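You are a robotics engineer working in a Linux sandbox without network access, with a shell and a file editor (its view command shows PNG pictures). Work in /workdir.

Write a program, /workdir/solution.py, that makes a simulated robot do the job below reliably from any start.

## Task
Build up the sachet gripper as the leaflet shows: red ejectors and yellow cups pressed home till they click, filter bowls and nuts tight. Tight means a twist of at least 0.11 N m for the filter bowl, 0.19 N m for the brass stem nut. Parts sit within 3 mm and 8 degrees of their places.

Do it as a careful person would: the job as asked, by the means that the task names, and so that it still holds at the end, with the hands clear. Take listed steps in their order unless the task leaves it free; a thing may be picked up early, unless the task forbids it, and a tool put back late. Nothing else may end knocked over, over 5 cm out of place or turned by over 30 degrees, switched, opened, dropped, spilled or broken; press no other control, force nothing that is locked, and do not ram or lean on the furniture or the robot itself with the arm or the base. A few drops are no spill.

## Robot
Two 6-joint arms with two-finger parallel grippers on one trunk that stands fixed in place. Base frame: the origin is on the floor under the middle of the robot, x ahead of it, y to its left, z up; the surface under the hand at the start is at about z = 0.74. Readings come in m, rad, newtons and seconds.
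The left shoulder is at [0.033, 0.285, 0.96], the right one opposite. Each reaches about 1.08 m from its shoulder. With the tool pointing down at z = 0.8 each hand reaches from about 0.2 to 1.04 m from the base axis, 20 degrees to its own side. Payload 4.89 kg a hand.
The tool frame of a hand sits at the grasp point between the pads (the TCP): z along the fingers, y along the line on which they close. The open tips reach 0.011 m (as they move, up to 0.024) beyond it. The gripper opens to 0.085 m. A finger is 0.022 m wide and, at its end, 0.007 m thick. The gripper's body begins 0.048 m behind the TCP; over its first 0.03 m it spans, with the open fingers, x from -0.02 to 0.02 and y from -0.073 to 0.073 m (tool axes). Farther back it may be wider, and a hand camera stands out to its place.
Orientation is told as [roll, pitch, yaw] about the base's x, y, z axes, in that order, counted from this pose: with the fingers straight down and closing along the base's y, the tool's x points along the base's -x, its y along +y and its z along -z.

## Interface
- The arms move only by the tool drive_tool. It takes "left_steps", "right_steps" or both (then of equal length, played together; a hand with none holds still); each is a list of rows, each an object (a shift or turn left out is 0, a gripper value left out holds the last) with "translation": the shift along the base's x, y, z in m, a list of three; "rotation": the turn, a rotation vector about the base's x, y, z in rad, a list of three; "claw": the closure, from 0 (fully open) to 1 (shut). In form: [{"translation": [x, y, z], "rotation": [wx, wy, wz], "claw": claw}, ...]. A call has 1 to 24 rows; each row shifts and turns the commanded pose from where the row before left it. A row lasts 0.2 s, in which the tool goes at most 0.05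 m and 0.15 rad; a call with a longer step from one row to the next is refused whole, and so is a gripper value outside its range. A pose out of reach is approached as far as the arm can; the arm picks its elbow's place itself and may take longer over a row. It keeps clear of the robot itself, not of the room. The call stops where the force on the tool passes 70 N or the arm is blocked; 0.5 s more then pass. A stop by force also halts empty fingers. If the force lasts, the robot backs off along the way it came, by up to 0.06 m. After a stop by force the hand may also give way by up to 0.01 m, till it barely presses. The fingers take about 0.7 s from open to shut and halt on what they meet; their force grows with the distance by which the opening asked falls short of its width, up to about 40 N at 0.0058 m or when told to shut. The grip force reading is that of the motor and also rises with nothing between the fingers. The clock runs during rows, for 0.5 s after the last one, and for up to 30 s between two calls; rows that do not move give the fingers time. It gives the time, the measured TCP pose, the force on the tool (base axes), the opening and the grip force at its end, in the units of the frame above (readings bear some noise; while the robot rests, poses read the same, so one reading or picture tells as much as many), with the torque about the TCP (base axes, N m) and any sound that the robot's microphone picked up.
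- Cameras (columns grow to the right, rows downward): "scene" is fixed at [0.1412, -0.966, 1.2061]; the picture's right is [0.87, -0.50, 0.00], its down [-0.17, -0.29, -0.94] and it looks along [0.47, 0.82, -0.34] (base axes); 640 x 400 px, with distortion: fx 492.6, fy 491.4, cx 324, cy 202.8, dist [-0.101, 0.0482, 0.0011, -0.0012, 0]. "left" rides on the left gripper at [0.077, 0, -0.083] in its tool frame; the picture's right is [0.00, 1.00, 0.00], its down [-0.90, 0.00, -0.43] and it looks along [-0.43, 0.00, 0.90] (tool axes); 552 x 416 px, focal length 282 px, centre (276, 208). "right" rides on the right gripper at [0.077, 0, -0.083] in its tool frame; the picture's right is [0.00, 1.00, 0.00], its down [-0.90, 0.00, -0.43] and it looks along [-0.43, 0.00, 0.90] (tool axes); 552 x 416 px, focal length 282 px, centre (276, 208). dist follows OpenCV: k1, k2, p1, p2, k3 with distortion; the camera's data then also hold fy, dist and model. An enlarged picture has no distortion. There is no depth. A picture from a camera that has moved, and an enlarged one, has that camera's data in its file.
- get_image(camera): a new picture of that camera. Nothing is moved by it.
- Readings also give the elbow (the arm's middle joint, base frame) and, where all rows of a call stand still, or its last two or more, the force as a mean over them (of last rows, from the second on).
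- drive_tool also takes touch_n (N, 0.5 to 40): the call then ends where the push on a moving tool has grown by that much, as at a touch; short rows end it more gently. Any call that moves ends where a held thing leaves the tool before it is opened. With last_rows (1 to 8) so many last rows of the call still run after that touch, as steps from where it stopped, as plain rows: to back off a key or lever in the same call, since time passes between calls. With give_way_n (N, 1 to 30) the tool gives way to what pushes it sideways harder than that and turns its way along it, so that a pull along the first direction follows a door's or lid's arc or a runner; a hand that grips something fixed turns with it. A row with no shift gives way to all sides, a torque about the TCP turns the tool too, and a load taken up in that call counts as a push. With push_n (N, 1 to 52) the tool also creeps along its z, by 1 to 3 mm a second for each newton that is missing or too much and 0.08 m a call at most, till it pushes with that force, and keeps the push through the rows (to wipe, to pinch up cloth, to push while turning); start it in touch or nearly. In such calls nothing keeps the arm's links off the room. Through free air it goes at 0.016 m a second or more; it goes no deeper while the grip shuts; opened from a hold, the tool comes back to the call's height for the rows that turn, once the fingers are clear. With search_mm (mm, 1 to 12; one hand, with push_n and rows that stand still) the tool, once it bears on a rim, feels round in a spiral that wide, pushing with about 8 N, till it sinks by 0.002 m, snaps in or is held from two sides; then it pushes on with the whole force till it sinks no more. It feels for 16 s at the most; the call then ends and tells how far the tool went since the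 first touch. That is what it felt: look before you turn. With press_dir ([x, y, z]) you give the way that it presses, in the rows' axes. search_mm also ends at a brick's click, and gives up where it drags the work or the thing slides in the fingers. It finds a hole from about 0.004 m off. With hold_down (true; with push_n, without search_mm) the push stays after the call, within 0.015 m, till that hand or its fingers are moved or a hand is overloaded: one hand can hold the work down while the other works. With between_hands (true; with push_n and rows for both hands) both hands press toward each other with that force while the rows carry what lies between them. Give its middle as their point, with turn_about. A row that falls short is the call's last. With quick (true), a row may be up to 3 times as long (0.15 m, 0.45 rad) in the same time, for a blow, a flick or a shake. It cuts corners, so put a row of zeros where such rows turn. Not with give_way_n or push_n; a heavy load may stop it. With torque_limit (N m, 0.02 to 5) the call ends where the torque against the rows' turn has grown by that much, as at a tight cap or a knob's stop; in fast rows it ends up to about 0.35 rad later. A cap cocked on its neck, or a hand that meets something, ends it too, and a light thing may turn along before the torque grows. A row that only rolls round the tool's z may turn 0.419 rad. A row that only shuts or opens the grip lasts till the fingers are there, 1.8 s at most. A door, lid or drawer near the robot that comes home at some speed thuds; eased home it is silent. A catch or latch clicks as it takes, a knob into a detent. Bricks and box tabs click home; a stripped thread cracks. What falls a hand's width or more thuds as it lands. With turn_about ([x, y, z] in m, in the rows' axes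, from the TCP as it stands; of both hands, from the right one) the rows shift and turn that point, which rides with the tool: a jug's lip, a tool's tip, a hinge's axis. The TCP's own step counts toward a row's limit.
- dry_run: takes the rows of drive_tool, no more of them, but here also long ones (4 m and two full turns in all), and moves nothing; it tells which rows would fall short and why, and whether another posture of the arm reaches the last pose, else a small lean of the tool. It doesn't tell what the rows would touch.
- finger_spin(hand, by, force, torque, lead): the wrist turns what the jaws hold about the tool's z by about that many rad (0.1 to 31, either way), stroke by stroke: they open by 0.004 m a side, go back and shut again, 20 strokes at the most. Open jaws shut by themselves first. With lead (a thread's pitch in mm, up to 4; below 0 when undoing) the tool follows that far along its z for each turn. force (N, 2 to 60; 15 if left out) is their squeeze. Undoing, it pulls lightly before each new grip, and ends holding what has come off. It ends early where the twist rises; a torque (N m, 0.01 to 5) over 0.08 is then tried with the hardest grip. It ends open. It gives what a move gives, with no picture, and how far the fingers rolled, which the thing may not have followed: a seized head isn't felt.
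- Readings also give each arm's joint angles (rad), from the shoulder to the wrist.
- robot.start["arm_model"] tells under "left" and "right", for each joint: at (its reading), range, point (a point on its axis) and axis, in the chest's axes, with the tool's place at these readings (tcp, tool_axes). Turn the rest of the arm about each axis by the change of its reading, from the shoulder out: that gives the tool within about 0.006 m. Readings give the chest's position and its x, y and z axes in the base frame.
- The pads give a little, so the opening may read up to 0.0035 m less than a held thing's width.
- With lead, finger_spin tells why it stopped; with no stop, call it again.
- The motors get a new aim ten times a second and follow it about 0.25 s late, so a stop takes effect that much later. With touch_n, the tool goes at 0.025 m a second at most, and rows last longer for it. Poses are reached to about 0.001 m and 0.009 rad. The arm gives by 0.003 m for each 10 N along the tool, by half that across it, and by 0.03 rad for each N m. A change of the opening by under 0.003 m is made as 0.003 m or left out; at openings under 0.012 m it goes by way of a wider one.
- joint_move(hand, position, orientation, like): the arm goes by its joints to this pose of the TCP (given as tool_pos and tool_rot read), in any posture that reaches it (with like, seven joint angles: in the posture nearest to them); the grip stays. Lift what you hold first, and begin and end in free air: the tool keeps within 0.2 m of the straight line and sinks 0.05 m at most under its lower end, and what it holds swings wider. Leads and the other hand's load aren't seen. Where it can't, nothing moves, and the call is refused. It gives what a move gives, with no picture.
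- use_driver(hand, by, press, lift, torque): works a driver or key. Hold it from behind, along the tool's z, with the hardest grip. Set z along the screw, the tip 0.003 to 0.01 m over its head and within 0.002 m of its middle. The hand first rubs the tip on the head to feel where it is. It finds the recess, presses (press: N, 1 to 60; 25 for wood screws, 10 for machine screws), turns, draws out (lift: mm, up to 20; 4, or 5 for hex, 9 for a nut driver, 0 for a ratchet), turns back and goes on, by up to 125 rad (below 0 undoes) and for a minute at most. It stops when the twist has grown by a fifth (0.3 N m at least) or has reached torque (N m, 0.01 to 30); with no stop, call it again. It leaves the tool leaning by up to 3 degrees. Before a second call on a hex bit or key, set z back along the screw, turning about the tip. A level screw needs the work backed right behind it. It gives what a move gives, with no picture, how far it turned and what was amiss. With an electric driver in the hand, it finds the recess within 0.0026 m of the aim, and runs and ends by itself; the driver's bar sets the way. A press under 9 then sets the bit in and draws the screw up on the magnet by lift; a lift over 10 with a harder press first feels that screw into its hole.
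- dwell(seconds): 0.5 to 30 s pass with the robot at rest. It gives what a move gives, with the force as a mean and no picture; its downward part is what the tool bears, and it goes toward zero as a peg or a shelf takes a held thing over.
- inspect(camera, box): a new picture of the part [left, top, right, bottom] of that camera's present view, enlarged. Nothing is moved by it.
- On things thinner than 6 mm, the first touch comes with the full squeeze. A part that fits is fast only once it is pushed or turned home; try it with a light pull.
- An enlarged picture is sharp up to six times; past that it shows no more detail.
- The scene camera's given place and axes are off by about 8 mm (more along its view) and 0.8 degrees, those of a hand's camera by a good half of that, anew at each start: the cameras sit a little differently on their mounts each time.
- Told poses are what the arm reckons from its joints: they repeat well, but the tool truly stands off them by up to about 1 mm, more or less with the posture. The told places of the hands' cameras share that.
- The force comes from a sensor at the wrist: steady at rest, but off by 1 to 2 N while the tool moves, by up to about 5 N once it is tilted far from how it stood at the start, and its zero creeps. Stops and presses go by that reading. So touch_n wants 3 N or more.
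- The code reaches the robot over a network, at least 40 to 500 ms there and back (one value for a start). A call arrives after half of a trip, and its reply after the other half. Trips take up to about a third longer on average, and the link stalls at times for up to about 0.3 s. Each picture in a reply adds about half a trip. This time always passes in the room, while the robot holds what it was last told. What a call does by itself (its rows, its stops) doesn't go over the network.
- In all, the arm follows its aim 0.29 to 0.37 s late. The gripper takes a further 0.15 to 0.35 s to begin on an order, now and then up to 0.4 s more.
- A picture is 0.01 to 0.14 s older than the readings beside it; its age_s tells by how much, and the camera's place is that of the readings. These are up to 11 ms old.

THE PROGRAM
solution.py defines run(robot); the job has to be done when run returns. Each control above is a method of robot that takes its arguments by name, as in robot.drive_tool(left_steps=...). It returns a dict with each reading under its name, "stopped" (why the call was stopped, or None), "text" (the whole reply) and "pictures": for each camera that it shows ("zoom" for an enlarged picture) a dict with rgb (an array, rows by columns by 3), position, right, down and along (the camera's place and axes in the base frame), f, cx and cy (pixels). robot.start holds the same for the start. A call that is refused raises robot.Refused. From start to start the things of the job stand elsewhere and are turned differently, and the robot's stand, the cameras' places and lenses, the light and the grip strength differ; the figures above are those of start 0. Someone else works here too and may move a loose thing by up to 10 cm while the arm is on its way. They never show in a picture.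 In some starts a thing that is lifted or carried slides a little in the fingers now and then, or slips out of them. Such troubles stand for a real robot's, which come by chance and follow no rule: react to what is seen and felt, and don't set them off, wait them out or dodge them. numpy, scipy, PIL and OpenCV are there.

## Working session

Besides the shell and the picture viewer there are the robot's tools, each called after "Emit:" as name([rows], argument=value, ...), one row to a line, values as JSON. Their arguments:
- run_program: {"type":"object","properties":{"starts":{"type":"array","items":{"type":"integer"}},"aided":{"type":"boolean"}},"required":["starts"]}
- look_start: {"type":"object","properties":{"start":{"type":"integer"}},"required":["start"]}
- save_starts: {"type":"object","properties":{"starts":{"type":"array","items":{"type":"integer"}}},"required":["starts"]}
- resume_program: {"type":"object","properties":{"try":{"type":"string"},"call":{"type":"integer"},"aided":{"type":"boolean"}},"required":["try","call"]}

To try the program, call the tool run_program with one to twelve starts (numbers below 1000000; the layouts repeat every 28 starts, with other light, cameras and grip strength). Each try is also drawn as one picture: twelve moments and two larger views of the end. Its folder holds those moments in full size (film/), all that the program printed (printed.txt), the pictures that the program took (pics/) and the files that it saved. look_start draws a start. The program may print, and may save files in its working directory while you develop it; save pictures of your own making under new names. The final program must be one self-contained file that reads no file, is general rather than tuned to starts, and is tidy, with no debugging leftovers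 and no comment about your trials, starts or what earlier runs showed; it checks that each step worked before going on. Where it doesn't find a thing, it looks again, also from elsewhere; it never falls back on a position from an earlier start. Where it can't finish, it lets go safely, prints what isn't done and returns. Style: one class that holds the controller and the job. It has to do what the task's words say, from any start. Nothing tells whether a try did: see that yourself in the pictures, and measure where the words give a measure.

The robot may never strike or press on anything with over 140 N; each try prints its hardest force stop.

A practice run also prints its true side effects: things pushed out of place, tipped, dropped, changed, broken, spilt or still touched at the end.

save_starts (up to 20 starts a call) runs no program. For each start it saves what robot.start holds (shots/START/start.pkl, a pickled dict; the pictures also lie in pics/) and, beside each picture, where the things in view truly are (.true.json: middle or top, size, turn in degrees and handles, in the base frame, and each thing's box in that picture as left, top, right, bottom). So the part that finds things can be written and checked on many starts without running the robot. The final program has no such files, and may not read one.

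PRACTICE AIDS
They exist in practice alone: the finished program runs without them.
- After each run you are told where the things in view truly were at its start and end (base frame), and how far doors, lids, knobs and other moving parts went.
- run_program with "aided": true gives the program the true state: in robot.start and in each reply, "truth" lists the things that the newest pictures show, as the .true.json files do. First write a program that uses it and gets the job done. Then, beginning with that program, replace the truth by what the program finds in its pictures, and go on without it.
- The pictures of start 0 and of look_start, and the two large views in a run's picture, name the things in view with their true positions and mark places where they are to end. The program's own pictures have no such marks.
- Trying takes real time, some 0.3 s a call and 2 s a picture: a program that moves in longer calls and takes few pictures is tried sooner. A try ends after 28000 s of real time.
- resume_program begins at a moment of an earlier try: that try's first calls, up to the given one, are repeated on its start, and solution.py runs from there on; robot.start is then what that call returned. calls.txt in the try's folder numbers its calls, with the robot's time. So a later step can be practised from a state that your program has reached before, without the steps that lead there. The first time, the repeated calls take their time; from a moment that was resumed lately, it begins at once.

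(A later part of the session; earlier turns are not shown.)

```bash
cd /workdir && cat src/g_job.py; cat x_case.py | head -80; cat mkcases.py lg2.sh dev.py
```

```text
    # ------------------------------------------------------- taking and carrying

    def look_at(self, hand, part):
        """Checks a part in a close picture and, if it stands, measures it again."""
        view = self.close_up(hand, self.body(part))
        if self.upright(part) and abs(self.pitch[hand]) < 0.45:
            seen = self.measure(view, part, self.hidden(view, part.foot[2]))
            self.trace("look", view, seen, seen.foot - part.foot)
            if seen.quality > 0.5 and seen.cover > 0.3 and seen.shift < 0.005:
                part.foot, part.axes = seen.foot, seen.axes
                return True
        return part.examined and not self.is_gone(view, part)

    def close_on(self, hand, part, grasp):
        """Goes down to a part and shuts the fingers; True if they hold its width."""
        before = part.axes
        if not (self.travel(hand, np.r_[grasp.ready[:2], max(HOVER, grasp.ready[2])],
                            grasp.yaw, grasp.pitch, grasp.gap)
                and not self.move(hand, grasp.ready, touch_n=8) and self.look_at(hand, part)):
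            return False
        aim = part.foot + grasp.offset
        yaw = grasp.yaw + Rotation.from_matrix(part.axes @ before.T).as_rotvec()[2]
        touched = self.move(hand, aim, yaw=yaw, step=0.01, touch_n=6)
        if np.linalg.norm(self.tcp(hand) - aim) > (0.002 if touched else 0.004):
            return False
        if touched:
            self.move(hand, self.tcp(hand) - 0.0015 * self.axes(hand)[:, 2])
        self.drive(hand, [self.claw(0)])
        if abs(self.gap(hand) - grasp.width) < 0.003:
            return True
        self.drive(hand, [self.claw(grasp.gap)])
        return False

    def pick(self, hand, part, grasp):
        """Looks at a part from above and takes it in the fingers; False if that failed."""
        self.travel(hand, self.within_reach(hand, np.r_[part.foot[:2], HOVER + 0.01]), grasp.yaw,
                    gap=OPEN)
        part.worth = 0.0
        self.note(self.photograph(hand))
        part.doubt |= part.worth == 0 and not part.examined
        if part.doubt or not any(other is part for other in self.loose):
            return False
        grasp = self.plan_grasp(hand, part)
        self.trace("grasp", hand, part, grasp)
        if grasp is None:
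            return False
        if not self.close_on(hand, part, grasp):
            self.withdraw(hand)
            part.doubt = True
            part.tried.append(grasp)
            return False
        self.forget(part)
        at, axes = self.tcp(hand), self.axes(hand)
        foot = (part.foot - at) @ axes - [0, (self.middle(part) - at) @ axes[:, 1], 0]
        swings = np.linalg.norm(self.body(part) - at, axis=1).max()
        hangs = foot[2] if grasp.lean is None else swings
        self.load = SimpleNamespace(hand=hand, kind=part.kind, foot=foot, axes=axes.T @ part.axes,
                                    width=self.gap(hand), lean=grasp.lean, level=CLEAR + hangs,
                                    clicked=False, tare=0.0)
        shift = self.way_out(hand, part)
        if shift.any():
            self.move(hand, at + 0.002 * UP, at + 0.002 * UP + shift, step=0.005, touch_n=10)
        return True

    def lift(self):
        """Raises the load, off the block with no more than a light pull; False if it holds fast."""
        hand = self.load.hand
        gently = {"touch_n": 15} if self.height() > -0.02 else {}
        return not self.move(hand, np.r_[self.tcp(hand)[:2], self.load.level], step=0.03, **gently)

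    def way_out(self, hand, part):
        """The shift that brings a part, and the fingers on it, out from under the block's edge."""
        pads = np.array(list(product((-PAD, PAD), (-1, 1), self.tip(0) - np.array([0, 0.03]))))
        pads[:, 1] *= self.gap(hand) / 2 + 0.008
        points = np.vstack([self.shell(part), pads @ self.axes(hand).T + self.tcp(hand)])
        points = points[points[:, 2] < DECK - 0.005]
        if self.block_distance(hand, points).min(initial=1) > 0.004:
            return np.zeros(3)
        others = KDTree(self.shell(self.fixtures(hand)[1], *self.loose)[:, :2])
        shifts = [length * self.turn(angle)[:, 0] for length in np.arange(0.005, 0.1, 0.005)
                  for angle in np.arange(16) * np.pi / 8]
        return min((shift for shift in shifts
                    if self.block_distance(hand, points + shift).min() > 0.005),
                   key=lambda shift: np.linalg.norm(shift) + 10 * sum(
                       max(0.003 - others.query((points + share * shift)[:, :2])[0].min(), 0)
                       for share in (0.5, 1)), default=np.zeros(3))

    def carried(self):
        """The load's foot."""
        return self.tcp(self.load.hand) + self.axes(self.load.hand) @ self.load.foot

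    def hand_for(self, foot, yaw):
        """The TCP that puts the load's foot there, at the tool's present pitch."""
        return foot - self.turn(yaw, self.pitch[self.load.hand]) @ DOWN @ self.load.foot

    def bring(self, foot, yaw, **options):
        return self.move(self.load.hand, self.hand_for(foot, yaw), yaw=yaw, **options)

    def carry(self, foot, yaw, pitch=0.0):
        """Takes the load to above a place; True if it got there."""
        point = foot - self.turn(yaw, pitch) @ DOWN @ self.load.foot
        return self.travel(self.load.hand, np.r_[point[:2], self.load.level], yaw, pitch)

    def let_go(self):
        load, self.load = self.load, None
        self.drive(load.hand, [self.claw(load.width + 0.01)])
        self.withdraw(load.hand)

    def leave(self, part):
        """Lets go of the load about where that part is, to have a good look at it later."""
        self.let_go()
        part.doubt, part.sure = True, 1.0
        self.loose.append(part)

    def withdraw(self, hand):
        """Backs out from under whatever of the block may be overhead, then rises."""
        at, along = self.tcp(hand), self.axes(hand)[:, 2]
        if self.pitch[hand] and at[2] < DECK + 0.025 and self.block_distance(hand, at) < 0.05:
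            self.move(hand, at + along * (DECK + 0.025 - at[2]) / along[2], step=0.03)
        if at[2] < HOVER:
            self.move(hand, np.r_[self.tcp(hand)[:2], HOVER])

    def set_down(self, index):
        """Puts the load on a free spot of the bench, the better way up, to be taken afresh."""
        load = self.load
        pitch = load.lean or 0.0
        part, yaw = self.plan_rest(index, pitch)
        self.trace("rest", part, yaw, pitch)
        self.carry(part.foot, yaw, pitch)
        self.bring(part.foot + 0.008 * UP, yaw, touch_n=6)
        self.bring(part.foot - 0.005 * UP, yaw, step=0.002, touch_n=3.5)
        part.foot[:2] = self.carried()[:2]
        self.let_go()
        part = self.righted(part)
        part.sure, part.examined = 1.0, part.kind is PLATE
        self.loose.append(part)

    def shove(self, part):
        """Pushes a part along, slowly, with the shut fingers; False if there is no way to."""
        hand = self.nearer_hand(self.middle(part))
        self.forget(part)
        stroke = self.plan_shove(hand, part)
        self.loose.append(part)
        self.trace("shove", hand, part, stroke, stroke and stroke.shift)
        if stroke is None:
            return False
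        if (self.travel(hand, np.r_[stroke.ready[:2], HOVER], stroke.yaw, stroke.pitch, 0)
                and not self.move(hand, stroke.ready, touch_n=8)):
            if not self.move(hand, stroke.begin, step=0.01, touch_n=5):
                self.move(hand, stroke.begin + stroke.shift, step=0.003, touch_n=6)
                part.foot = part.foot + (self.tcp(hand) - stroke.begin) * [0.7, 0.7, 0]
            self.move(hand, self.tcp(hand) + stroke.ready - stroke.begin, step=0.02)
        self.withdraw(hand)
        part.doubt, part.tried = True, []
        part.shoved.append(stroke.angle)
        return True

    # ------------------------------------------------------------------ fitting

    def height(self):
        """The load's foot above the deck."""
        return self.carried()[2] - DECK

    def press(self, force, rows, **options):
        self.drive(self.load.hand, [{}] * rows, push_n=force, **options)

    def enter(self, place, yaw):
        """Lowers the load into or onto its counterpart, feeling for the way where it bears."""
        kind = self.load.kind
        snaps = kind.rest > kind.seat and not kind.lead
        above = np.r_[place[:2], DECK + kind.entry + 0.005]
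        if self.bring(above, yaw, touch_n=5):
            return False
        if np.linalg.norm(self.carried()[:2] - place[:2]) > 0.0005:
            self.bring(above, yaw)
        # What stays a little high after feeling round has slid down in the fingers.
        leeways = (-0.001, -0.001, 0.004) if snaps else (0.002, 0.006, 0.006)
        for width, leeway in zip((0, 3, 5), leeways):
            if width:
                self.press(9, 3, search_mm=width)
                place = self.carried()
            self.bring(np.r_[place[:2], DECK + kind.rest - 0.004], yaw, step=0.005, touch_n=4)
            if snaps:
                self.press(12, 6)
            self.trace("enter", kind.name, round(self.height() - kind.rest, 4))
            if self.height() < kind.rest + leeway:
                return True
        return False

    def snap_home(self):
        for force in (27, 32, 38):
            if not self.load.clicked:
                self.press(force, 8)
        self.trace("snap", self.load.clicked, round(self.height() - self.load.kind.seat, 4))
        return self.load.clicked

    def is_tight(self):
        """Turns the load on in small steps till the twist, read at rest, is well over its due."""
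        load = self.load
        for _ in range(16):
            self.drive(load.hand, [{"rotation": [0, 0, -0.035]}, {}, {}])
            self.trace("twist", load.kind.name, self.twist(load.hand) - load.tare)
            if self.twist(load.hand) - load.tare > load.kind.torque + 0.06:
                return True
        return False

    def screw_home(self, place, begun=0.0):
        """Runs the load down its thread in long strokes, then tightens it slowly.

        begun is how far it is down already.  If it jams on the way or never gets tight,
        it is unscrewed again.
        """
        hand, kind = self.load.hand, self.load.kind
        width, grip = 2 * kind.radius, self.tcp(hand)[2] - self.carried()[2]
        free_run = (kind.rest - kind.seat) / kind.lead * 2 * np.pi
        top = self.heading(hand, place) + WRIST

        def stroke(yaw, angle, turned, gap, step=0.41, **options):
            """Grips afresh at that yaw and turns; gives how far, and whether the torque rose."""
            self.roll(hand, yaw - self.yaw(hand), 0.41, [self.claw(width + 0.008)])
            self.load.tare = self.twist(hand)
            level = DECK + kind.rest - kind.lead * np.clip(turned, 0, free_run) / (2 * np.pi)
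            square = Rotation.from_matrix(self.turn(yaw) @ DOWN @ self.axes(hand).T)
            shift = np.r_[place[:2], level + grip] - self.tcp(hand)
            self.drive(hand, [{"translation": shift.tolist(),
                               "rotation": square.as_rotvec().tolist()}, self.claw(gap)])
            stopped = self.roll(hand, -angle, step, **options)
            return turned + yaw - self.yaw(hand), "torque" in (stopped or "")

        turned, tight = max(begun, 0) / kind.lead * 2 * np.pi, False
        for _ in range(int(free_run / (2 * WRIST)) + 5):
            pushing = {"push_n": 4} if turned == 0 else {}
            turned, seated = stroke(top, 2 * WRIST, turned, width - 0.0035,
                                    torque_limit=0.08, **pushing)
            self.trace("stroke", round(turned, 2), round(free_run, 2))
            if seated:
                turned, firm = stroke(min(self.yaw(hand) + 2, top), 1.4, turned, 0, 0.06,
                                      torque_limit=kind.torque + 0.12)
                tight = firm and self.is_tight()
                if tight:
                    break
        if tight and turned > free_run - 2 * np.pi:
            return True
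        turned = min(turned, free_run)
        for _ in range(int(turned / (2 * WRIST)) + 2):
            turned, _ = stroke(top - 2 * WRIST, -2 * WRIST, turned, 0)
        return False

    def deliver(self, index):
        """Makes the load fast at its station or, failing that, puts it down for another try."""
        hand, kind = self.load.hand, self.load.kind
        goal = self.station(hand, kind, index)
        yaw = self.plan_fitting(goal) if self.load.lean is None else None
        if yaw is None:
            self.set_down(index)
        elif (self.carry(goal.foot, yaw) and self.enter(goal.foot, yaw)
              and (self.screw_home(goal.foot) if kind.lead
                   else kind.rest == kind.seat or self.snap_home())):
            self.let_go()
            view = self.close_up(hand, self.body(goal))
            seen = self.measure(view, goal, self.fingers(view))
            self.trace("fitted", view, seen, seen.foot - goal.foot)
            if seen.cover > 0.35:
                self.done.append((kind, index))
            else:
                self.search(kind, goal.foot)
        else:
            self.misses[hand, kind, index] += 1
            if self.lift():
                self.set_down(index)
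            else:
                self.leave(goal)

    # ------------------------------------------------------------------ the job

    def missing(self, kind):
        return [index for index in ((0,) if kind is PLATE else (-1, 0, 1))
                if (kind, index) not in self.done]

    def viewpoints(self, near):
        """Places and yaws to look from: round a point, under the block's edge, over the bench."""
        site = self.site("right")
        for yaw in () if near is None else (0.0, 2.1, -2.1):
            yield np.r_[near[:2], 1.03], yaw
        sweep = [site[:2] + offset for offset in ((0.1, 0), (0.1, 0.3), (-0.18, 0.3), (-0.18, 0),
                                                  (-0.18, -0.35), (0.1, -0.35))]
        for spot in sweep:
            yield np.r_[spot, 1.05], 0.0
        for x, y in ((0.16, -0.14), (0, -0.25), (-0.18, -0.08), (-0.18, 0.08), (0, 0.25),
                     (0.16, 0.14)):
            yield self.on_block(site, [x, y, HOVER - DECK]), site[2] + np.arctan2(-y / 2, -x)
        for yaw, spot in product((1.57, -1.57), sweep):
            yield np.r_[spot, 1.0], yaw

    def search(self, kind, near=None):
        """Looks round till one more part of that kind is found; False if none is."""
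        rejected = [np.zeros(3)]
        for point, yaw in self.viewpoints(near):
            hand = self.nearer_hand(point)
            self.travel(hand, self.within_reach(hand, point), yaw, gap=OPEN)
            view = self.photograph(hand)
            self.note(view)
            guesses = [part for part in self.parts(kind) if part.doubt] + sorted(
                self.strays(view, kind), key=lambda part: -part.sure)
< truncated lines 306-435 >
...7z3hrdXBF9Uro4vF4an/HPZ5+lo+/Z4PhaGRx7Q696H/1gRHB7Px8IwuPFbx148oyLoF8/HwvDbX2z/neF3VAT3xQO4IOx56P6LfnBnRTA8no8F4V/vGHph37sqgjXj+VgQPtnvpOSiaPvheD5eDqcPvfCLW++uCMbE8/FyWP7gzf936j0VwQbxfLwcjlkrHD3k3orgmXg+5oc/Gb3guxv/X0UwMZ6P+eH2j/998T+i7U3j+Zgfrt2/98WP3lcRzI/Lmxf++4QN9pt2f0VwVjwf88JX/rxDwciZFcG28XzMCx8cUHj/zg9UBG/E8zE3vOrXw8as+mBFUB7Px9zwjMUnbfJatL1rPB9zw6E7XPTaH/9UEbwXz8dL4aDyWy45Y1ZFcGk8Hy+Fm/w13P+ghyqCveL5eCnsu8fCxHdnVwQfxfPxYvj+pemZH0fb18Tz8WL47Ae9xz4RVgRD4vl4Mfzjvht+//cPVwSfxPPx5/DCa3d8Y9QjFcFP4/H/czjuv4XTdptTEdwZj/cL4U8POeaArz5aEawWj+8L4U63n9zzzWi7OB7P58N1e1/84J2PVQSPZR7Q4X+PnH78WY9XBBvH4/Vc+Np9Dw/46RMVwanx+Dwbzl79lTc3ebIieCUej2fCa4o/uPQ/0faOcf5nwrMf6TPk6acqggvjvE+HRev3733F0xXBsjjfU2Fy/A9mjX4men6J8zwVbvbcAeP3eDZ6vogfT0+GX9lk+OZrPBet//jx82T499NOWbIk2v5l/Hh5Ivzzgot/f8/z0fqOHx+Ph3dtc+uBk16I1nP8eHg8vGTKI30O/XO0fuP5fyw8YckrDw14MVqv8Xw/Gh6264dl/422B8Tz+2i46yV9t3zupWg9Zp4Awg2W9f/LVXOj9RfP3yPhF3vtdHnpvGi9xfP1SPjWVYMP+vH8aH3F8/NwOOffw/ut9XI03/F8hOENB54avhNtXxOP/+xw8i2XnHDfgorgsHi8HwpHJW7basrCimCNeHxnhYWHz3nnF69UBE/F4/lguNU9i67YYlFFcGY8fg+Eq6/2j4P/F23vnHlCi1/jipP1ntcHX5goXDo5fnUbtl2dV7cDG3h123Pb0kQXXZ9QX2JlmYxEYiWJmkisHFETiZUkaSKR/ag5OWqJRAdEzcEHSGJ5WWw3a01lR2JFWWw5a01lQ72geRq1gZxZfVbKmagNBs3DqI3kzL+ojQfNZnU5ELWJoHkVtcmc+RS1uaB5E7X5oK2uru5Zlb86bNzaUFRWo3biQ6StVTVRZBtbzNWoTVTapvbyOWqLcnZ61Or+6hXQ5uJamrOTozaUrKmCW9Zi7kVtJFlTJbeoxZyL2liyJotuUYu5FbWJZE1W3aImcylq/e5W2G51bW3J2QlR63dXr/tWltbGoB0ctc1VNV5Z1hvs8qANvxFpT4sdGDX7NbUvaEdF7YCS2hu0Y6Jmv6D25+yQqM132dqCshI061Fb2OGKO5qoJ0s5s520xT02uqPDgmY1aWt6bHRHRwXN7ofnbYu6wum5n7SVPbYsaTajdnbORGNRG6koa0GzlLQNXa64o5GashKyfrOdErSRaI3V1O6ADTXaSTkT9d/E1f8QOPtJ2x81e6U0WFjWG8y5oJnistpY7ubMspUmaHuidnXlrbXSBDWneRhVUlG7cdT2JO1eUduVtFtFbV9SUXNSO5N2o6wN1Z6fURssOy+jNlxuHkdteG8eJm1kd55lbaTQPEzaGFHzMauoK33Uri62fURd6aN276yirvRRs9xvFptraZedH7VLHiRdGrVzs3ZJ1OyPXat6FVXULHWarQZb2F1XRu2ErG3J2Q2jtjFmN4vajpTZLaxDo7Y3ZXeJmpWc3SBqtnJms7LsN5nNlB1VV1Yby+OoHRQz16J2YMzsRc1Ckx2cM2tR2/201PFBc+ZySdScjNrOa4juGbXj1mq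i1d/f6cZRa77/kRdRm4jd0iHpHlEb+X8q1LabP1GbnNV2TmsuRc38fbqmi82XqAXNPUrblTVrUdv3wppJmrmZ/1Hr/G662jyIWlD7VcImy82DqJm8TcepPdb6xDkSNZGZ1UQzz0xNHOpOUavOLWhuWtuatCOitucaouZrBm0OJKqoorY4alsarRu1pRdFXfYVrU6P2nXfRstS1MzbmxakaNl4dHTUNrRaUH2lVHXV36K6uyhqO1utrb6lIbpz1MwngvG7uBZ/gtglUdu5WKujNndhmB9RV/ydbTkUNT6x+vT8j1p7eoOl5mXUhivNpaiJtrba/aK2udXuGrVdJzcWtd1Zu1HUnPnjqTp1tOPcRNWFRK5HTbSjzcx5te/NG6s1V6JWV9y2ExOJRPXnwE0VmytR2yyupaaifI+aqH5X3mTUNifNqag1YTvis/2citqCNE0fzY2ozfbT8nJXoqg58MdTTSdp9g4dHrXjQ1Ylaf4eLS64jVFzZlZbM61tDNvRGauDNH8PURuot21Ju1vUVty1u0dtz/NSx6fMBGn+HqJmTyfEjIM0fw9RRc2nqNnP3gkx4yDN36Ojk+Zo1A55OHdCzDhI8/focJ0QMw7S/D3qFrXSRO2gGe6EmHGQ5u/R0nrzMGrjHwbnUdRExzxJdXzKTJDm79GialeeqO3SCTHjIM3fY7mqsvB9gG4Staq0lSZqtl9fOyFmHKT5e9SpqCpoy74u242jVuUsaGJW2xa/E2LGQZq/R0OlNZAqUedn3kRtIlOi6VnvHlEb+91Q+G4edfn66x5ooPT8itpk6XkVtcGSayrv5lFbEra68G4ftSpizYVEY0/C+RG1drv+sTyLWvOcU/3drXyO2lDums38ibr8tV9DV4d5E3X5zCtH1Oq4eRa1iW+Ltu5A7kdtqsZGCm9d0tyJ2kThjURtZdIcjrrcm7WWf/jfbaNW/WjscC5GbYH6pa1YZ6vDdZuoKxbazqTdJ2r7s3Z1wFqi1ryCrgxRs6WrA9YSVVRRRRW1q6xEUavf/bSipG4btfVEFbWrq20XUUXtsN5rtrLdQ0OddUHUTn7kdGHUThnO5vvrwqgdllVUUTul66x20oL+RO2MvrPbSbPddUYVnTOezffXGVWImt1Omu1O1E7pO7udNNudqJ3Sd3Y7aba7zqiic8az+f5E7Yyus9pJC/oTtTO6zmonLehP1M7oOqudtKA/UTuj66x20oL+RO2MrrPaSQv664wqRM1uJ812J2qn9J3dTprtTtRO6Tu7nTTbnaid0nd2O2m2u86oonPGs/n+OqOKzk0qaudETSSq/wZb5lYrz2x9Z10Ztc3aUkv3jNqmWkTN8agr0QO4Lc9K3TZqW87pnlHbQlRRu7radhFV1K6utl1EFbWrq20XUUXt6mrbRVRRu7radhFV1K6utl1EFbWrq20XUUXt6mrbRVRRu7radhFV1K6utl1EFbWrq20XUUXt6mrbRVRRu7radhFV1K6utl1EFbWrq20XUUXt6mrbRVRRu7radhFV1K6utl1EFbWrq20XUUXt6mrbRdSuVVNV1d/JLaj5l1Vr75Ko3qr6O8p1TqtKVX04UdMKAAAAAAAAAAAAAAAAAAAAAAAAAHSEab/7SuZGqiw1rPiQI1MDCgv2/zIyOVVYUFgQ/0xEPxPVOxPxzkS8s0f1zh7xzh7xzp7VO3vGO3vGO3vFt3tXH+pdubOo+Oiou9NSA8p7HTtqzPBUYZ/yXiNKS8tSxX2LVy0smJQqXu3c1MFRQYnCnpNSJb/qW1AwddC6I0996ZDvzH03OOjGf7387w8fCWckl5y89oy/BZX1l/caOrFofEPnF/acXN3Cvpm8HwZND0zzx+Meew8vnTCsLDW1vF/RxKHHjRpTNDy63Wv8hHFFqeKy4jMH9Xv9s0N3Pej+vwepyVEt5b1PLB1XVlx16LM3L9vimJvPHFh1qGzcqOjsI1PlfcYXl54Q35wQjU7J9Kjswj4lt0a/mhyZO9Z+7ncz91wcfLHVqEnFby1abmRK7oruU3Jv5Y+ZlfcueSD++WBlm3EtNaEqaymZXbN/p0eOTI8+elKmxpI50f4jUyWPxb9aVdyVh9776ch1lgQ3PTH89FW+Oq91xd12a6V0veLGHzJ0s/E/bri4ouK/FvYufjd6hCWDvyxc9Udjr1+YDF/uP/OgpZM2SgbvX1bp8qLi96IQxRXxg3B00YiyVOWtHkPLUvF5f7rnpt+ud8M6yfCO3x52/k4X9EtWT34y+GyDlz+9cuc7k8F/Nz7lB5ufs3My+HTjC7d666vfis4as+DEsSe9W1Tee9zQMSOLKpuqbO3hvrOmfrzqgInJgVU3iir3hv89d9SyLd8pSgZf7jPrvUN2WyPeW9NP9Y14b3Dtmw/sfMX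BBcmBfd5d8+wL91yUaeGjMYNuPelPM5ID11p9/T/MPuHposZ7e7hf6V4XbTblwuTAqhtFUZVjS0eNKauuMphROUL9ZyaDxUuSM9Y+eckKJdz8zcPeXq9oy2Qwd72iLeY9OrR1h69d7e5p7y+5K2r86m/1u7zHhGTw6qbffOShG9fMHH619yHR5uxksPD91T8dl9w7GSy69OCHdt/p65nDi7/3+jZRwmTw51ufv/rsdzZd4fBbA+8/c8fjnkgGL+x97TMPn71mMpi3zbKfv/zn26KQ0RPDqPHVGeuNbjL8sG6Vf7rxL4f854VFyeCDF0895/9ee2L5EPXPXj5j02eH1YfDBg/XnFR7v/V3envpBoO2yhyu2kgGO0zffNufbT80GVRXXhQ9bYweNbwoTjk1o6i8Z9kxY1ONjM5j2z9z6M2T5xSVr1JWWjr6qPips2qEqscjGQw+Ldz3jGcvruk5U0bN3ur7hVX1ZDJWV1m9t3Z8iyZEq2LUyOJ4oZW8Hy/VqL17Bpes0//AE5LhfX3uv3WTV16ps9A+v3P2V/8+4LxoxR3U6+WDFpRHC22jeaWn/2jD6KxT9v/uLg8vKypZmmknh1dZyce1JdYssbDhJTY9XjlrJcO5ay4cv+7nP2nd4d+dd+Cbuw0/PGr8yhMvP/Yn0Vp7NbrTvut8WLWG9jw8fcxGv0mGr8wqOf3TV78brbU77q9cbZnDi278+pVvTfhPMnzxuh2u/Nrst1Y4/FavdS8pm1USHd5kxrvbfXJtMnhp/48/fGWvF6OE/6tNWH+JBHUXWHjPPq8decyUEdGjvWqdt2aBNXN2UH04bPBwzd6aZsLN6z6yN69eYAOHDZ77j+mf13nolvTpFyesXlwl/fpVPXxrh+V7X5nYc5/XksHDRak7DvzqOUUlq/arGZXaRTWoelks1/WgFZZ0TQ3NVjZhQskPEplaatdezVNF+oHvXhc9FopKfhjdp3LZ7ZL5Xd5vbOn4UWWjSsc0fMVV/PXyHiN2Tk2dktnXs/gbQ4YMia/g4h+FBdFLd/TK3n+dksH/PP/V4LBntn/srq1fCGZdeuHqJ+/0z6rLo8xib/jSYNd+8aXBVoM2WPr2TvtXXW99GPz39JJZZZccVnVFN7z0xEbqqz7/gB9O/fHRf10WpP7d56jfH/Cz8M5xxRf9/dRXqwoYOrp0zMimG6g+YZsx1ydm9T442PrCaz7Z7t1lYXxtckQ0WMmBx2euF8p7HDMxFW0NjEuNtk6KtkoyhUddjSw6anwqGdxf+MTNH1x1d8lRiQYuigZfkxg8oEdhz3Pj8Z2wXZ3xPbCB8d2z4OxVCwAAAAAAAAAAAAAAAAAAAAAAAAAAAAAAAAAAAAAAAAAAAAAAAAAAAAAAAAAAAAAAAAAAAAAAAAAAAAAAAAAAAAAAAAAAAAAAAAAAAAAAAAAAAAAAAAAAAAAAAAAAAAAAAAAAAAAAAAAAAAAAAAAAAAAAAAAAAAAAAAAAAAAAAAAAAAAAAAAAAAAAAAAAAAAAAAAAAAAAAAAAAAAAAAAAAAAAAAAAAAAAAAAAAAAAAADg/9ujf5eowzgO4Hf+IDnaNWhruUJtEwriKzkYHQfhFChYl3J3X+JOu69USJOIFIcuj0NNgS5u0Swc9RdEi4PQIG42VNDm0PfbXVNgTUHwek3PZ3jenzfPAwAAAAAAAAAAAAAAAAAAAAAAAAAAAAAAAAAAAAAAAAAAAAAAAAAAAAAAAAAAAAAAAAAAAAAAAAAAAAAAAAAAAAAAAAAAAAAAAAAAAAAAAAAAAAAAAAAAAAAAAAAAAAAAAAAAAAAAAAAAAAAAAAAAAAAAAAAAAAAAAAAAAAAAAAAAAAAAAAAAAAAAAAAAAAAAAAAAAAAAAAAAAAAAAAAAAAAAAAAAAAAAAAAAAAAAAAAAAAAAAAAAAAAAAAAAAAAAAAAAAAAAAAAAAAAAAAAAAAAAAAAAAAAAAAAAAAAAAAAAAAAAAAAAAAAAAAAAAAAAAAAAAAAAAAAAAAAAAAAAAAAAAAAAAAAAAAAAAAAAAAAAAAAAAAAAAAAAAAAAAAAAAAAAAAAAAAAAAAAAAAAAAAAAAAAAAAAAAAAAAAAAAAAAAAAAAAAAAAAAAAAAAAAAAAAAAAAAAAAAAAAAAAAAAAAAAAAAAAAAAAAAAAAAAAAAAAAAAAAAAAAAAAAAAAAAAAAAAAAAAAAAAAAAAAAAAAAAAAAAAAAAAAAAAAAAAAAAAAAAAAAAAAAAAAAAAAAAAAAAAAAAAAAAAAAAAAAAAAAAAAAAAAAAAAAAAAAAAAAAAAAAAAAAAAAAAAAAAAAAAAAAAAAAAAAAAAAA8De2k3z3EJJQWYnjdHoWiu2hpWarntSbjVA7VyuUcuuhdn4jzIRiKV/qXw/x9aF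c7vnUyOjihaO7w4fR5bmt99+LHzpvxxs7+f1vURbWHnxUr9aSswPGpi6eHE1cibodvkS37pyOtA4q3YCBhebjPxSIPy2/2Dz+HF3N9g7OdN5du3R7de2wV+D+w2ajenbArwune18/liv3ol5gJwuIZ9PXmJ5cfpl51e578CSk0+TPqun0NJ3ibvF0VXVxvhWmozc7B4UbS7vxfHr1t8Xl1/lysa/UvxHiuWz9zdxa4d9/OQAAAAAAAAAAAAAAAAAAAAAAAAAAAAAAAAAAAAAAAAAAAAAAAAAAAAAAAAAAAAAAAAAAAAAAAAAAAAAAAAAAAAAAAAAAAAAAAAAAAAAAAAAAAAAAAAAAAAAAAAAAAAAAAAAAAAAAAAAAAAAAAAAAAAAAAAAAAAAAAAAAAAAAAAAAAAAAAAAAAAAAAAAAAAAAAAAAAAAAAAAAAAAAAAAAAAAAAAAAAAAAAAAAAAAAAAAAAAAAAAAAAAAAAAAAAAAAAAAAAAAAAAAAAAAAAAAAAAAAAAAAAAAAAAAAAAAAAAAAAAAAAAAAAAAAAAAAAAAAAAAAAAAAAAAAAAAAAAAAAAAAAAAAAAAAAAAAAAAAAAAAAAAAAAAAAAAAAAAAAAAAAAAAAAAAAAAAAAAAAAAAAAAAAAAAAAAAAAAAAAAAAAAAAAAAAAAAAAAAAAAAAAAAAAAAAAAAAAAAAAAAAAAAAAAAAAAAAAAAAAAAAAAAAAAAAAAAAAAAAAAAAAAAAAAAAAAAAAAAAAAAAAAAAAAAAAAAAAAAAAAAAAAAAAAAAAAAAAAAAAAAAAAAAAAAAAAAAAAAAAAAAAAAAAAAAAAAAAAAAAAAAAAAAAAAAAAAAAAAAAAAAAAAAAAAAAAAAAAAAAAAAAAAAAAAAAAAAAAAAAAAAAAAAAAAAAAAAAAAAAAAAAAAAAAAAAAAAAAAAAAAAAAAAAAAAAAAAAAAAAAAAAAAAAAAAAAAAAAAAAAAAAAAAAAAAAAAAAAAAAAAAAAAAAAAAAAAAAAAAAAAAAAAAAAAAAAAAAAAAAAAAAAAAAAAAAAAAAAAAAAAAAAAAAAAAAAAAAAAAAAAAAAAAAAAAAAAAAAAAAAAAAAAAAAAAAAAAAAAAAAAAAAAAAD/pe1C7xCSUFnJjP8A0MbGCA==")))
NM={'ejector cartridge':EJECTOR,'filter element':FILTER,'filter bowl':BOWL,'spacer sleeve':SLEEVE,'backing plate':PLATE,'brass stem nut':NUT,'bellows cup':CUP}
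class Merged:
    def __init__(s,r,start): s.r=r; s.start=start; s.Refused=r.Refused
    def __getattr__(s,n): return getattr(s.r,n)
class Case(Dev):
    def __init__(s,robot):
        s.c=c=CASES[min(CASES,key=lambda t:abs(t-robot.start['time']))]
        super().__init__(Merged(robot,{**robot.start,**c['start']}))
        s.mount,s.tint,s.sites,s.leaflet,s.bare=(c[k] for k in ('mount','tint','sites','leaflet','bare'))
        s.done=[(STEPS[k],i) for k,i in c['done']]
        s.loose=[SimpleNamespace(**{'shoved':[],**p,'kind':STEPS[p['kind']]}) for p in c['loose']]
        s.active=min(SIDE,key=lambda h:abs(s.tcp(h)[1]-s.sites[h][1]))
Dev=Case
def TEST(j):
    kind=STEPS[j.c['kind']]; j.withdraw(j.active); j.search(kind,np.array(j.c['near']))
    try:
        for r in range(30):
            if not j.missing(kind): break
            j.advance(kind)
    except j.GiveUp as e: print(e)
    print('missing',j.missing(kind),'rounds',r); j.retire()
import pickle,base64,zlib,numpy as np
C={}
def add(t,run,start,n,kind,near):
    P=pickle.load(open(f'runs/{run}_start{start}/views.pkl','rb'))
    v=[v for v in P['views'] if v['n']>=n][0] if n else P['views'][-1]
    st=pickle.load(open(f'shots/{start}/start.pkl','rb'))
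    pics={h:dict({k:x for k,x in st['pictures'][h].items() if k!='rgb'},rgb=np.zeros_like(st['pictures'][h]['rgb'])) for h in ('left','right')}
    c={k:P[k] for k in ('mount','tint','sites','leaflet','bare')}
    c.update(done=v['done'],loose=v['loose'],kind=kind,near=near,start={'arm_model':st['arm_model'],'chest position':st['chest position'],'pictures':pics})
    C[t]=c; return c
add(1417.5,'018',168,649,3,[0.59,-0.146,0.8]); add(1248.2,'018',170,551,5,[0.61,-0.09,0.8]); add(852.5,'018',171,433,5,[0.49,-0.05,0.8])
add(1842.3,'018',172,844,5,[0.587,-0.1,0.8]); add(226.3,'019',179,129,0,[0.744,-0.2,0.8])
c=add(868.5,'025',27,0,5,[0.62,-0.33,0.8]); c['done']=[(k,i) for k in range(4) for i in (-1,0,1)]+[(4,0),(5,-1),(5,1)]; c['loose']=[p for p in c['loose'] if p['kind']==6]
open('x_case.py','w').write('import base64,zlib\nCASES=pickle.loads(zlib.decompress(base64.b64decode("'+base64.b64encode(zlib.compress(pickle.dumps(C))).decode()+'''")))
NM={'ejector cartridge':EJECTOR,'filter element':FILTER,'filter bowl':BOWL,'spacer sleeve':SLEEVE,'backing plate':PLATE,'brass stem nut':NUT,'bellows cup':CUP}
class Merged:
    def __init__(s,r,start): s.r=r; s.start=start; s.Refused=r.Refused
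    def __getattr__(s,n): return getattr(s.r,n)
class Case(Dev):
    def __init__(s,robot):
        s.c=c=CASES[min(CASES,key=lambda t:abs(t-robot.start['time']))]
        super().__init__(Merged(robot,{**robot.start,**c['start']}))
        s.mount,s.tint,s.sites,s.leaflet,s.bare=(c[k] for k in ('mount','tint','sites','leaflet','bare'))
        s.done=[(STEPS[k],i) for k,i in c['done']]
        s.loose=[SimpleNamespace(**{'shoved':[],**p,'kind':STEPS[p['kind']]}) for p in c['loose']]
        s.active=min(SIDE,key=lambda h:abs(s.tcp(h)[1]-s.sites[h][1]))
Dev=Case
def TEST(j):
    kind=STEPS[j.c['kind']]; j.withdraw(j.active); j.search(kind,np.array(j.c['near']))
    try:
        for r in range(30):
            if not j.missing(kind): break
            j.advance(kind)
    except j.GiveUp as e: print(e)
    print('missing',j.missing(kind),'rounds',r); j.retire()
''')
#!/bin/bash
d=$(ls -d runs/* | tail -1); echo $d; grep -v "\]   \. \|guesses\|\] locate\|\] stroke\|\] twist\|\] look\|blocker False" $d/log.txt | sed 's/kind=//g; s/doubt=False sure=1.0//g; s/  */ /g' | cut -c1-200 | head -${1:-30}


# ---- practice-only tracing ----
import pickle, time, traceback
np.set_printoptions(precision=4, suppress=True, linewidth=200)
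class Spy:
    def __init__(s, robot, say):
        s.r = robot; s.start = robot.start; s.Refused = robot.Refused; s.say = say; s.n = 0
    def __getattr__(s, name):
        def f(**k):
            r = getattr(s.r, name)(**k); s.n += 1
            if 'time' in r:
                h = 'left' if 'left_steps' in k or k.get('hand') == 'left' else 'right'
                o = {a: b for a, b in k.items() if not a.endswith('_steps')}
                extra = [l for l in r['text'].split('\n') if not l.startswith(('time', 'left_', 'right_', 'chest', 'left joints', 'right joints'))]
                s.say(f"  . {h[0]} n={len(k.get(h+'_steps',[]))} {o or ''} p={r[h+'_tool_pos']} r={r[h+'_tool_rot']} F={r[h+'_wrist_force']} Mz={r[h+'_moment'][2]} g={r[h+'_finger_gap']}/{r[h+'_gripper_force']} {'; '.join(extra)[:230]}")
            return r
        return f
class Dev(SachetGripperJob):
    def __init__(s, robot):
        s.out = open('log.txt', 'w'); s.saved = []; s.t0 = time.time()
        super().__init__(Spy(robot, s.say))
    def say(s, t):
        s.out.write(f"[{s.robot.n} {s.state['time']:.0f}s] {t}\n"); s.out.flush()
    def view(s, hand, picture):
        v = super().view(hand, picture); v.id = None
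        if picture is not s.robot.start['pictures'][hand] or s.robot.n == 0:
            v.id = len(s.saved)
            s.saved.append(dict(hand=hand, n=s.robot.n, png=cv2.imencode('.jpg', picture['rgb'], [1, 97])[1], pic={k: x for k, x in picture.items() if k != 'rgb'},
                                tcp=v.tcp, axes=v.axes, gap=v.gap, done=[(STEPS.index(k), i) for k, i in s.done], tags=[],
                                loose=[dict(vars(p), kind=STEPS.index(p.kind), tried=[]) for p in s.loose]))
        return v
    def trace(s, tag, *a):
        if tag == 'candidate': return
        def show(x):
            if isinstance(x, SimpleNamespace):
                if hasattr(x, 'rgb'): return f'v{x.id}'
                return '{' + ' '.join(f"{k}={v.name if k=='kind' else np.round(v,4) if isinstance(v,(float,np.ndarray)) else v}" for k, v in vars(x).items()
                                      if k in ('kind', 'foot', 'quality', 'cover', 'spill', 'shown', 'sure', 'cost', 'room', 'yaw', 'pitch', 'gap', 'lean', 'doubt')) + '}'
            return str(np.round(x, 4) if isinstance(x, float) else x)
        if a and isinstance(a[0], SimpleNamespace) and hasattr(a[0], 'rgb') and a[0].id is not None:
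            o = a[1]
            s.saved[a[0].id]['tags'].append(dict(tag=tag, kind=STEPS.index(o.kind), foot=o.foot.copy(), axes=o.axes.copy(), rest=a[2:]))
        s.say(tag + ' ' + ' '.join(show(x) for x in a))
    def survey(s):
        super().survey()
        s.say('loose ' + '; '.join(f"{p.kind.name[:9]} {p.foot[:2].round(3)} {p.sure:.2f}" for p in s.loose))
        s.say(f'leaflet {s.leaflet[[0,-1]].ravel() if len(s.leaflet) else None}')
def run(robot):
    j = Dev(robot)
    try: TEST(j)
    except Exception: j.say(traceback.format_exc()); print('CRASH')
    j.say(f'real {time.time()-j.t0:.0f}')
    pickle.dump(dict(views=j.saved, mount=j.mount, tint=j.tint, sites=j.sites, leaflet=j.leaflet, bare=j.bare), open('views.pkl', 'wb'))
    print('done', len(j.done))
def TEST(j): j.run()
```

```bash
cd /workdir && sed -n 294,440p src/g_job.py; cat t29.py cases.py
```

```text
            yield np.r_[spot, 1.0], yaw

    def search(self, kind, near=None):
        """Looks round till one more part of that kind is found; False if none is."""
        rejected = [np.zeros(3)]
        for point, yaw in self.viewpoints(near):
            hand = self.nearer_hand(point)
            self.travel(hand, self.within_reach(hand, point), yaw, gap=OPEN)
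            view = self.photograph(hand)
            self.note(view)
            guesses = [part for part in self.parts(kind) if part.doubt] + sorted(
                self.strays(view, kind), key=lambda part: -part.sure)
            self.trace("guesses", view.id, *guesses)
            for guess in guesses[:3]:
                point = self.middle(guess)
                if np.linalg.norm((rejected - point)[:, :2], axis=1).min() > 0.015:
                    if self.examine(guess):
                        return True
                    rejected.append(point)
        return False

    def landed(self, part):
        """The open station at which a loose part stands, or None."""
        for index in self.missing(part.kind) if self.upright(part) and not part.doubt else ():
            goal = self.station("right", part.kind, index)
            if np.linalg.norm((goal.foot - part.foot)[:2]) < 0.003:
                return index
        return None

    def count_seated(self, kind):
        """Takes a part with no thread that was found right down on its seat as fitted."""
        for part in () if kind.lead else self.parts(kind):
            index = self.landed(part)
            if index is not None and part.foot[2] < DECK + kind.seat + 0.003:
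                self.forget(part)
                self.done.append((kind, index))

    def finish_stuck(self, part):
        """A load that will not lift is screwed home if it has caught on its thread."""
        kind, index = part.kind, self.landed(part)
        if kind.lead and index is not None and self.screw_home(
                self.station(self.load.hand, kind, index).foot, kind.rest - self.height()):
            self.let_go()
            self.done.append((kind, index))
        else:
            self.leave(part)

    def fetch(self, hand, part, grasp):
        """Takes a part and lifts it; True if it then hangs in the fingers."""
        if not self.pick(hand, part, grasp):
            return False
        if self.lift():
            return True
        self.finish_stuck(part)
        return False

    def blocker(self, part):
        """A loose part, easy to take, that keeps the hands from another one; None if none does."""
        everything, found = self.loose, None
        apart = [np.linalg.norm(self.middle(other) - self.middle(part)) for other in everything]
        for other in (everything[k] for k in np.argsort(apart) if 0 < apart[k] < 0.1):
            if other.kind is not PLATE and any(self.is_easy(hand, other) for hand in SIDE):
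                self.forget(other)
                if any(self.is_easy(hand, part) for hand in SIDE):
                    found = other
                    break
        self.loose = everything
        return found

    def make_room(self, part, grasp):
        """For a part that is hard to take: moves a neighbour away or, failing that, shoves it.

        False if the grasp is to be tried as it is.
        """
        cramped = grasp is None or grasp.cramped
        other = self.blocker(part) if cramped else None
        self.trace("blocker", cramped, other)
        if other is None:
            spent = grasp is None or len(part.tried) >= (1 if cramped else 3)
            return spent and self.shove(part)
        _, index, hand, grasp = self.choose([other], [0])
        if other.doubt:
            self.examine(other)
        elif self.fetch(hand, other, grasp):
            self.set_down(index)
        return True

    def advance(self, kind):
        """One move toward having all parts of that kind fitted."""
        parts = self.parts(kind)[:len(self.missing(kind))]
        if not parts:
            if not (self.search(kind) or self.search(kind)):
                raise self.GiveUp(f"no further {kind.name} was found")
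        elif parts[-1].doubt:
            self.examine(next(part for part in parts if part.doubt))
        else:
            part, index, hand, grasp = self.choose(parts, self.missing(kind))
            try:
                if not self.make_room(part, grasp):
                    part.doubt = grasp is None
                    if grasp and self.fetch(hand, part, grasp):
                        self.deliver(index)
            except self.Dropped:
                self.trace("dropped")
                lost, near = self.load.kind, self.carried()
                self.let_go()
                self.search(lost, near)
        self.count_seated(kind)

    def retire(self):
        """Lowers what is still held till it bears, lets it go, and takes the arm away."""
        if self.load is not None:
            hand, sink = self.load.hand, self.carried()[2] - BENCH
            with suppress(self.Dropped):
                self.move(hand, self.tcp(hand) - sink * UP, touch_n=4)
            self.let_go()
        if self.active is not None:
            self.withdraw(self.active)
            self.park(self.active)

    def run(self):
        try:
            self.survey()
            for kind in STEPS:
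                fruitless = 0
                while self.missing(kind):
                    count = len(self.done)
                    self.advance(kind)
                    fruitless = 0 if len(self.done) > count else fruitless + 1
                    if fruitless > 36:
                        raise self.GiveUp(f"a {kind.name} could not be fitted")
        except (self.GiveUp, self.robot.Refused) as reason:
            print(f"Stopped: {reason}. Not fitted:", ", ".join(
                f"{len(self.missing(kind))} x {kind.name}" for kind in STEPS if self.missing(kind)))
        with suppress(self.robot.Refused):
            self.retire()


def run(robot):
    SachetGripperJob(robot).run()
from cases import *
def c171():
    j=load('018',171,470); return j,[p for p in j.loose if p.kind is NUT and p.examined][-1]
def c179():
    j=load('019',179,183); p=lying(EJECTOR,np.array([0.7824,-0.1006,0.748])+0.018*np.array([0.333,0.943,0]),np.arctan2(0.943,0.333))
    j.loose=[q for q in j.loose if q.kind is not EJECTOR]+[p]; j.done=[(EJECTOR,0),(EJECTOR,1)]; return j,p
CASES['171']=c171; CASES['179']=c179
if __name__=='__main__':
  for name,f in CASES.items():
    j,p=f(); p.shoved=[]
    print(name,p.kind.name,'rel',j.in_block(j.site('right'),j.middle(p)),'axis',p.axes[:,2])
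    for h in SIDE:
        t=time.time(); g=j.plan_grasp(h,p)
        print('   ',h,None if g is None else f"cost {g.cost:.1f} yaw {g.yaw:.2f} pitch {g.pitch} w {g.width} gap {g.gap:.3f} {room(j,h,p,g)}",f'{time.time()-t:.1f}s')
    t=time.time(); h=j.nearer_hand(j.middle(p)); j.forget(p); s=j.plan_shove(h,p)
    print('    shove',None if s is None else f"cost {s.cost:.1f} {h} yaw {s.yaw:.2f} pitch {s.pitch} tips {s.begin+j.tip(0)*(j.turn(s.yaw,s.pitch)@DOWN)[:,2]-j.middle(p)} shift {s.shift}",f'{time.time()-t:.1f}s')
    if name=='27':
        j.loose=[]; g=j.plan_grasp(h,p); print('   without the cup',f"cost {g.cost:.1f} yaw {g.yaw:.2f} pitch {g.pitch} w {g.width} gap {g.gap:.3f} {room(j,h,p,g)}")
from off import *
def load(run,start,n):
    """job state of a logged try at its last view before call n"""
    P=pickle.load(open(f'runs/{run}_start{start}/views.pkl','rb'))
    j=job(shot(start)); j.mount,j.tint,j.sites,j.leaflet,j.bare=(P[k] for k in ('mount','tint','sites','leaflet','bare'))
    vs=[v for v in P['views'] if v['n']<n]
    v=[v for v in vs if any(p['examined'] for p in v['loose'])][-1]
    j.done=[(STEPS[k],i) for k,i in v['done']]
    j.loose=[SimpleNamespace(**dict(p,kind=STEPS[p['kind']])) for p in v['loose']]
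    return j
def lying(kind,middle,yaw):
    ax=Job.turn(yaw,np.pi/2); p=Job.thing(kind,np.array(middle)-ax[:,2]*kind.height/2,ax); p.examined=True; return p
def case27():
    j=job(shot(27)); j.sites={h:np.array([0.628,-0.25,0.]) for h in SIDE}; j.bare[:]=True
    j.leaflet=np.c_[np.full(60,0.83),np.linspace(-0.4,-0.1,60)]
    j.done=[(k,i) for k in (EJECTOR,FILTER,BOWL,SLEEVE) for i in (-1,0,1)]+[(PLATE,0),(NUT,-1),(NUT,1)]
    p=lying(NUT,(0.58,-0.328,0.753),np.pi/2-0.05); j.loose=[p,j.thing(CUP,[0.533,-0.298,BENCH])]
    return j,p
def case(run,start,n,kind):
    j=load(run,start,n); return j,[p for p in j.loose if p.kind is kind and p.examined][-1]
CASES={'27':case27,'168':lambda:case('018',168,730,SLEEVE),'170':lambda:case('018',170,671,NUT),'171':lambda:case('018',171,537,NUT),
       '172':lambda:case('018',172,1013,NUT),'179':lambda:case('019',179,183,EJECTOR)}
def room(j,hand,p,g):
    axes=j.turn(g.yaw,g.pitch)@DOWN; tips=p.foot+g.offset+j.tip(g.width)*axes[:,2]
    return j.clearance(j.obstacles(hand,p)[0],tips,axes,g.gap),(tips-j.middle(p))@axes
if __name__=='__main__':
  for name,f in CASES.items():
    try: j,p=f()
    except Exception as e: print(name,repr(e)); continue
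    print(name,p.kind.name,'middle',j.middle(p),'rel',j.in_block(j.site('right'),j.middle(p)),'axis',p.axes[:,2])
    for h in SIDE:
        t=time.time(); g=j.plan_grasp(h,p)
        print('   ',h,None if g is None else (round(g.cost,1),round(g.yaw,2),g.pitch,g.lean,round(g.width,3),round(g.gap,3),room(j,h,p,g)),f'{time.time()-t:.1f}s')
```

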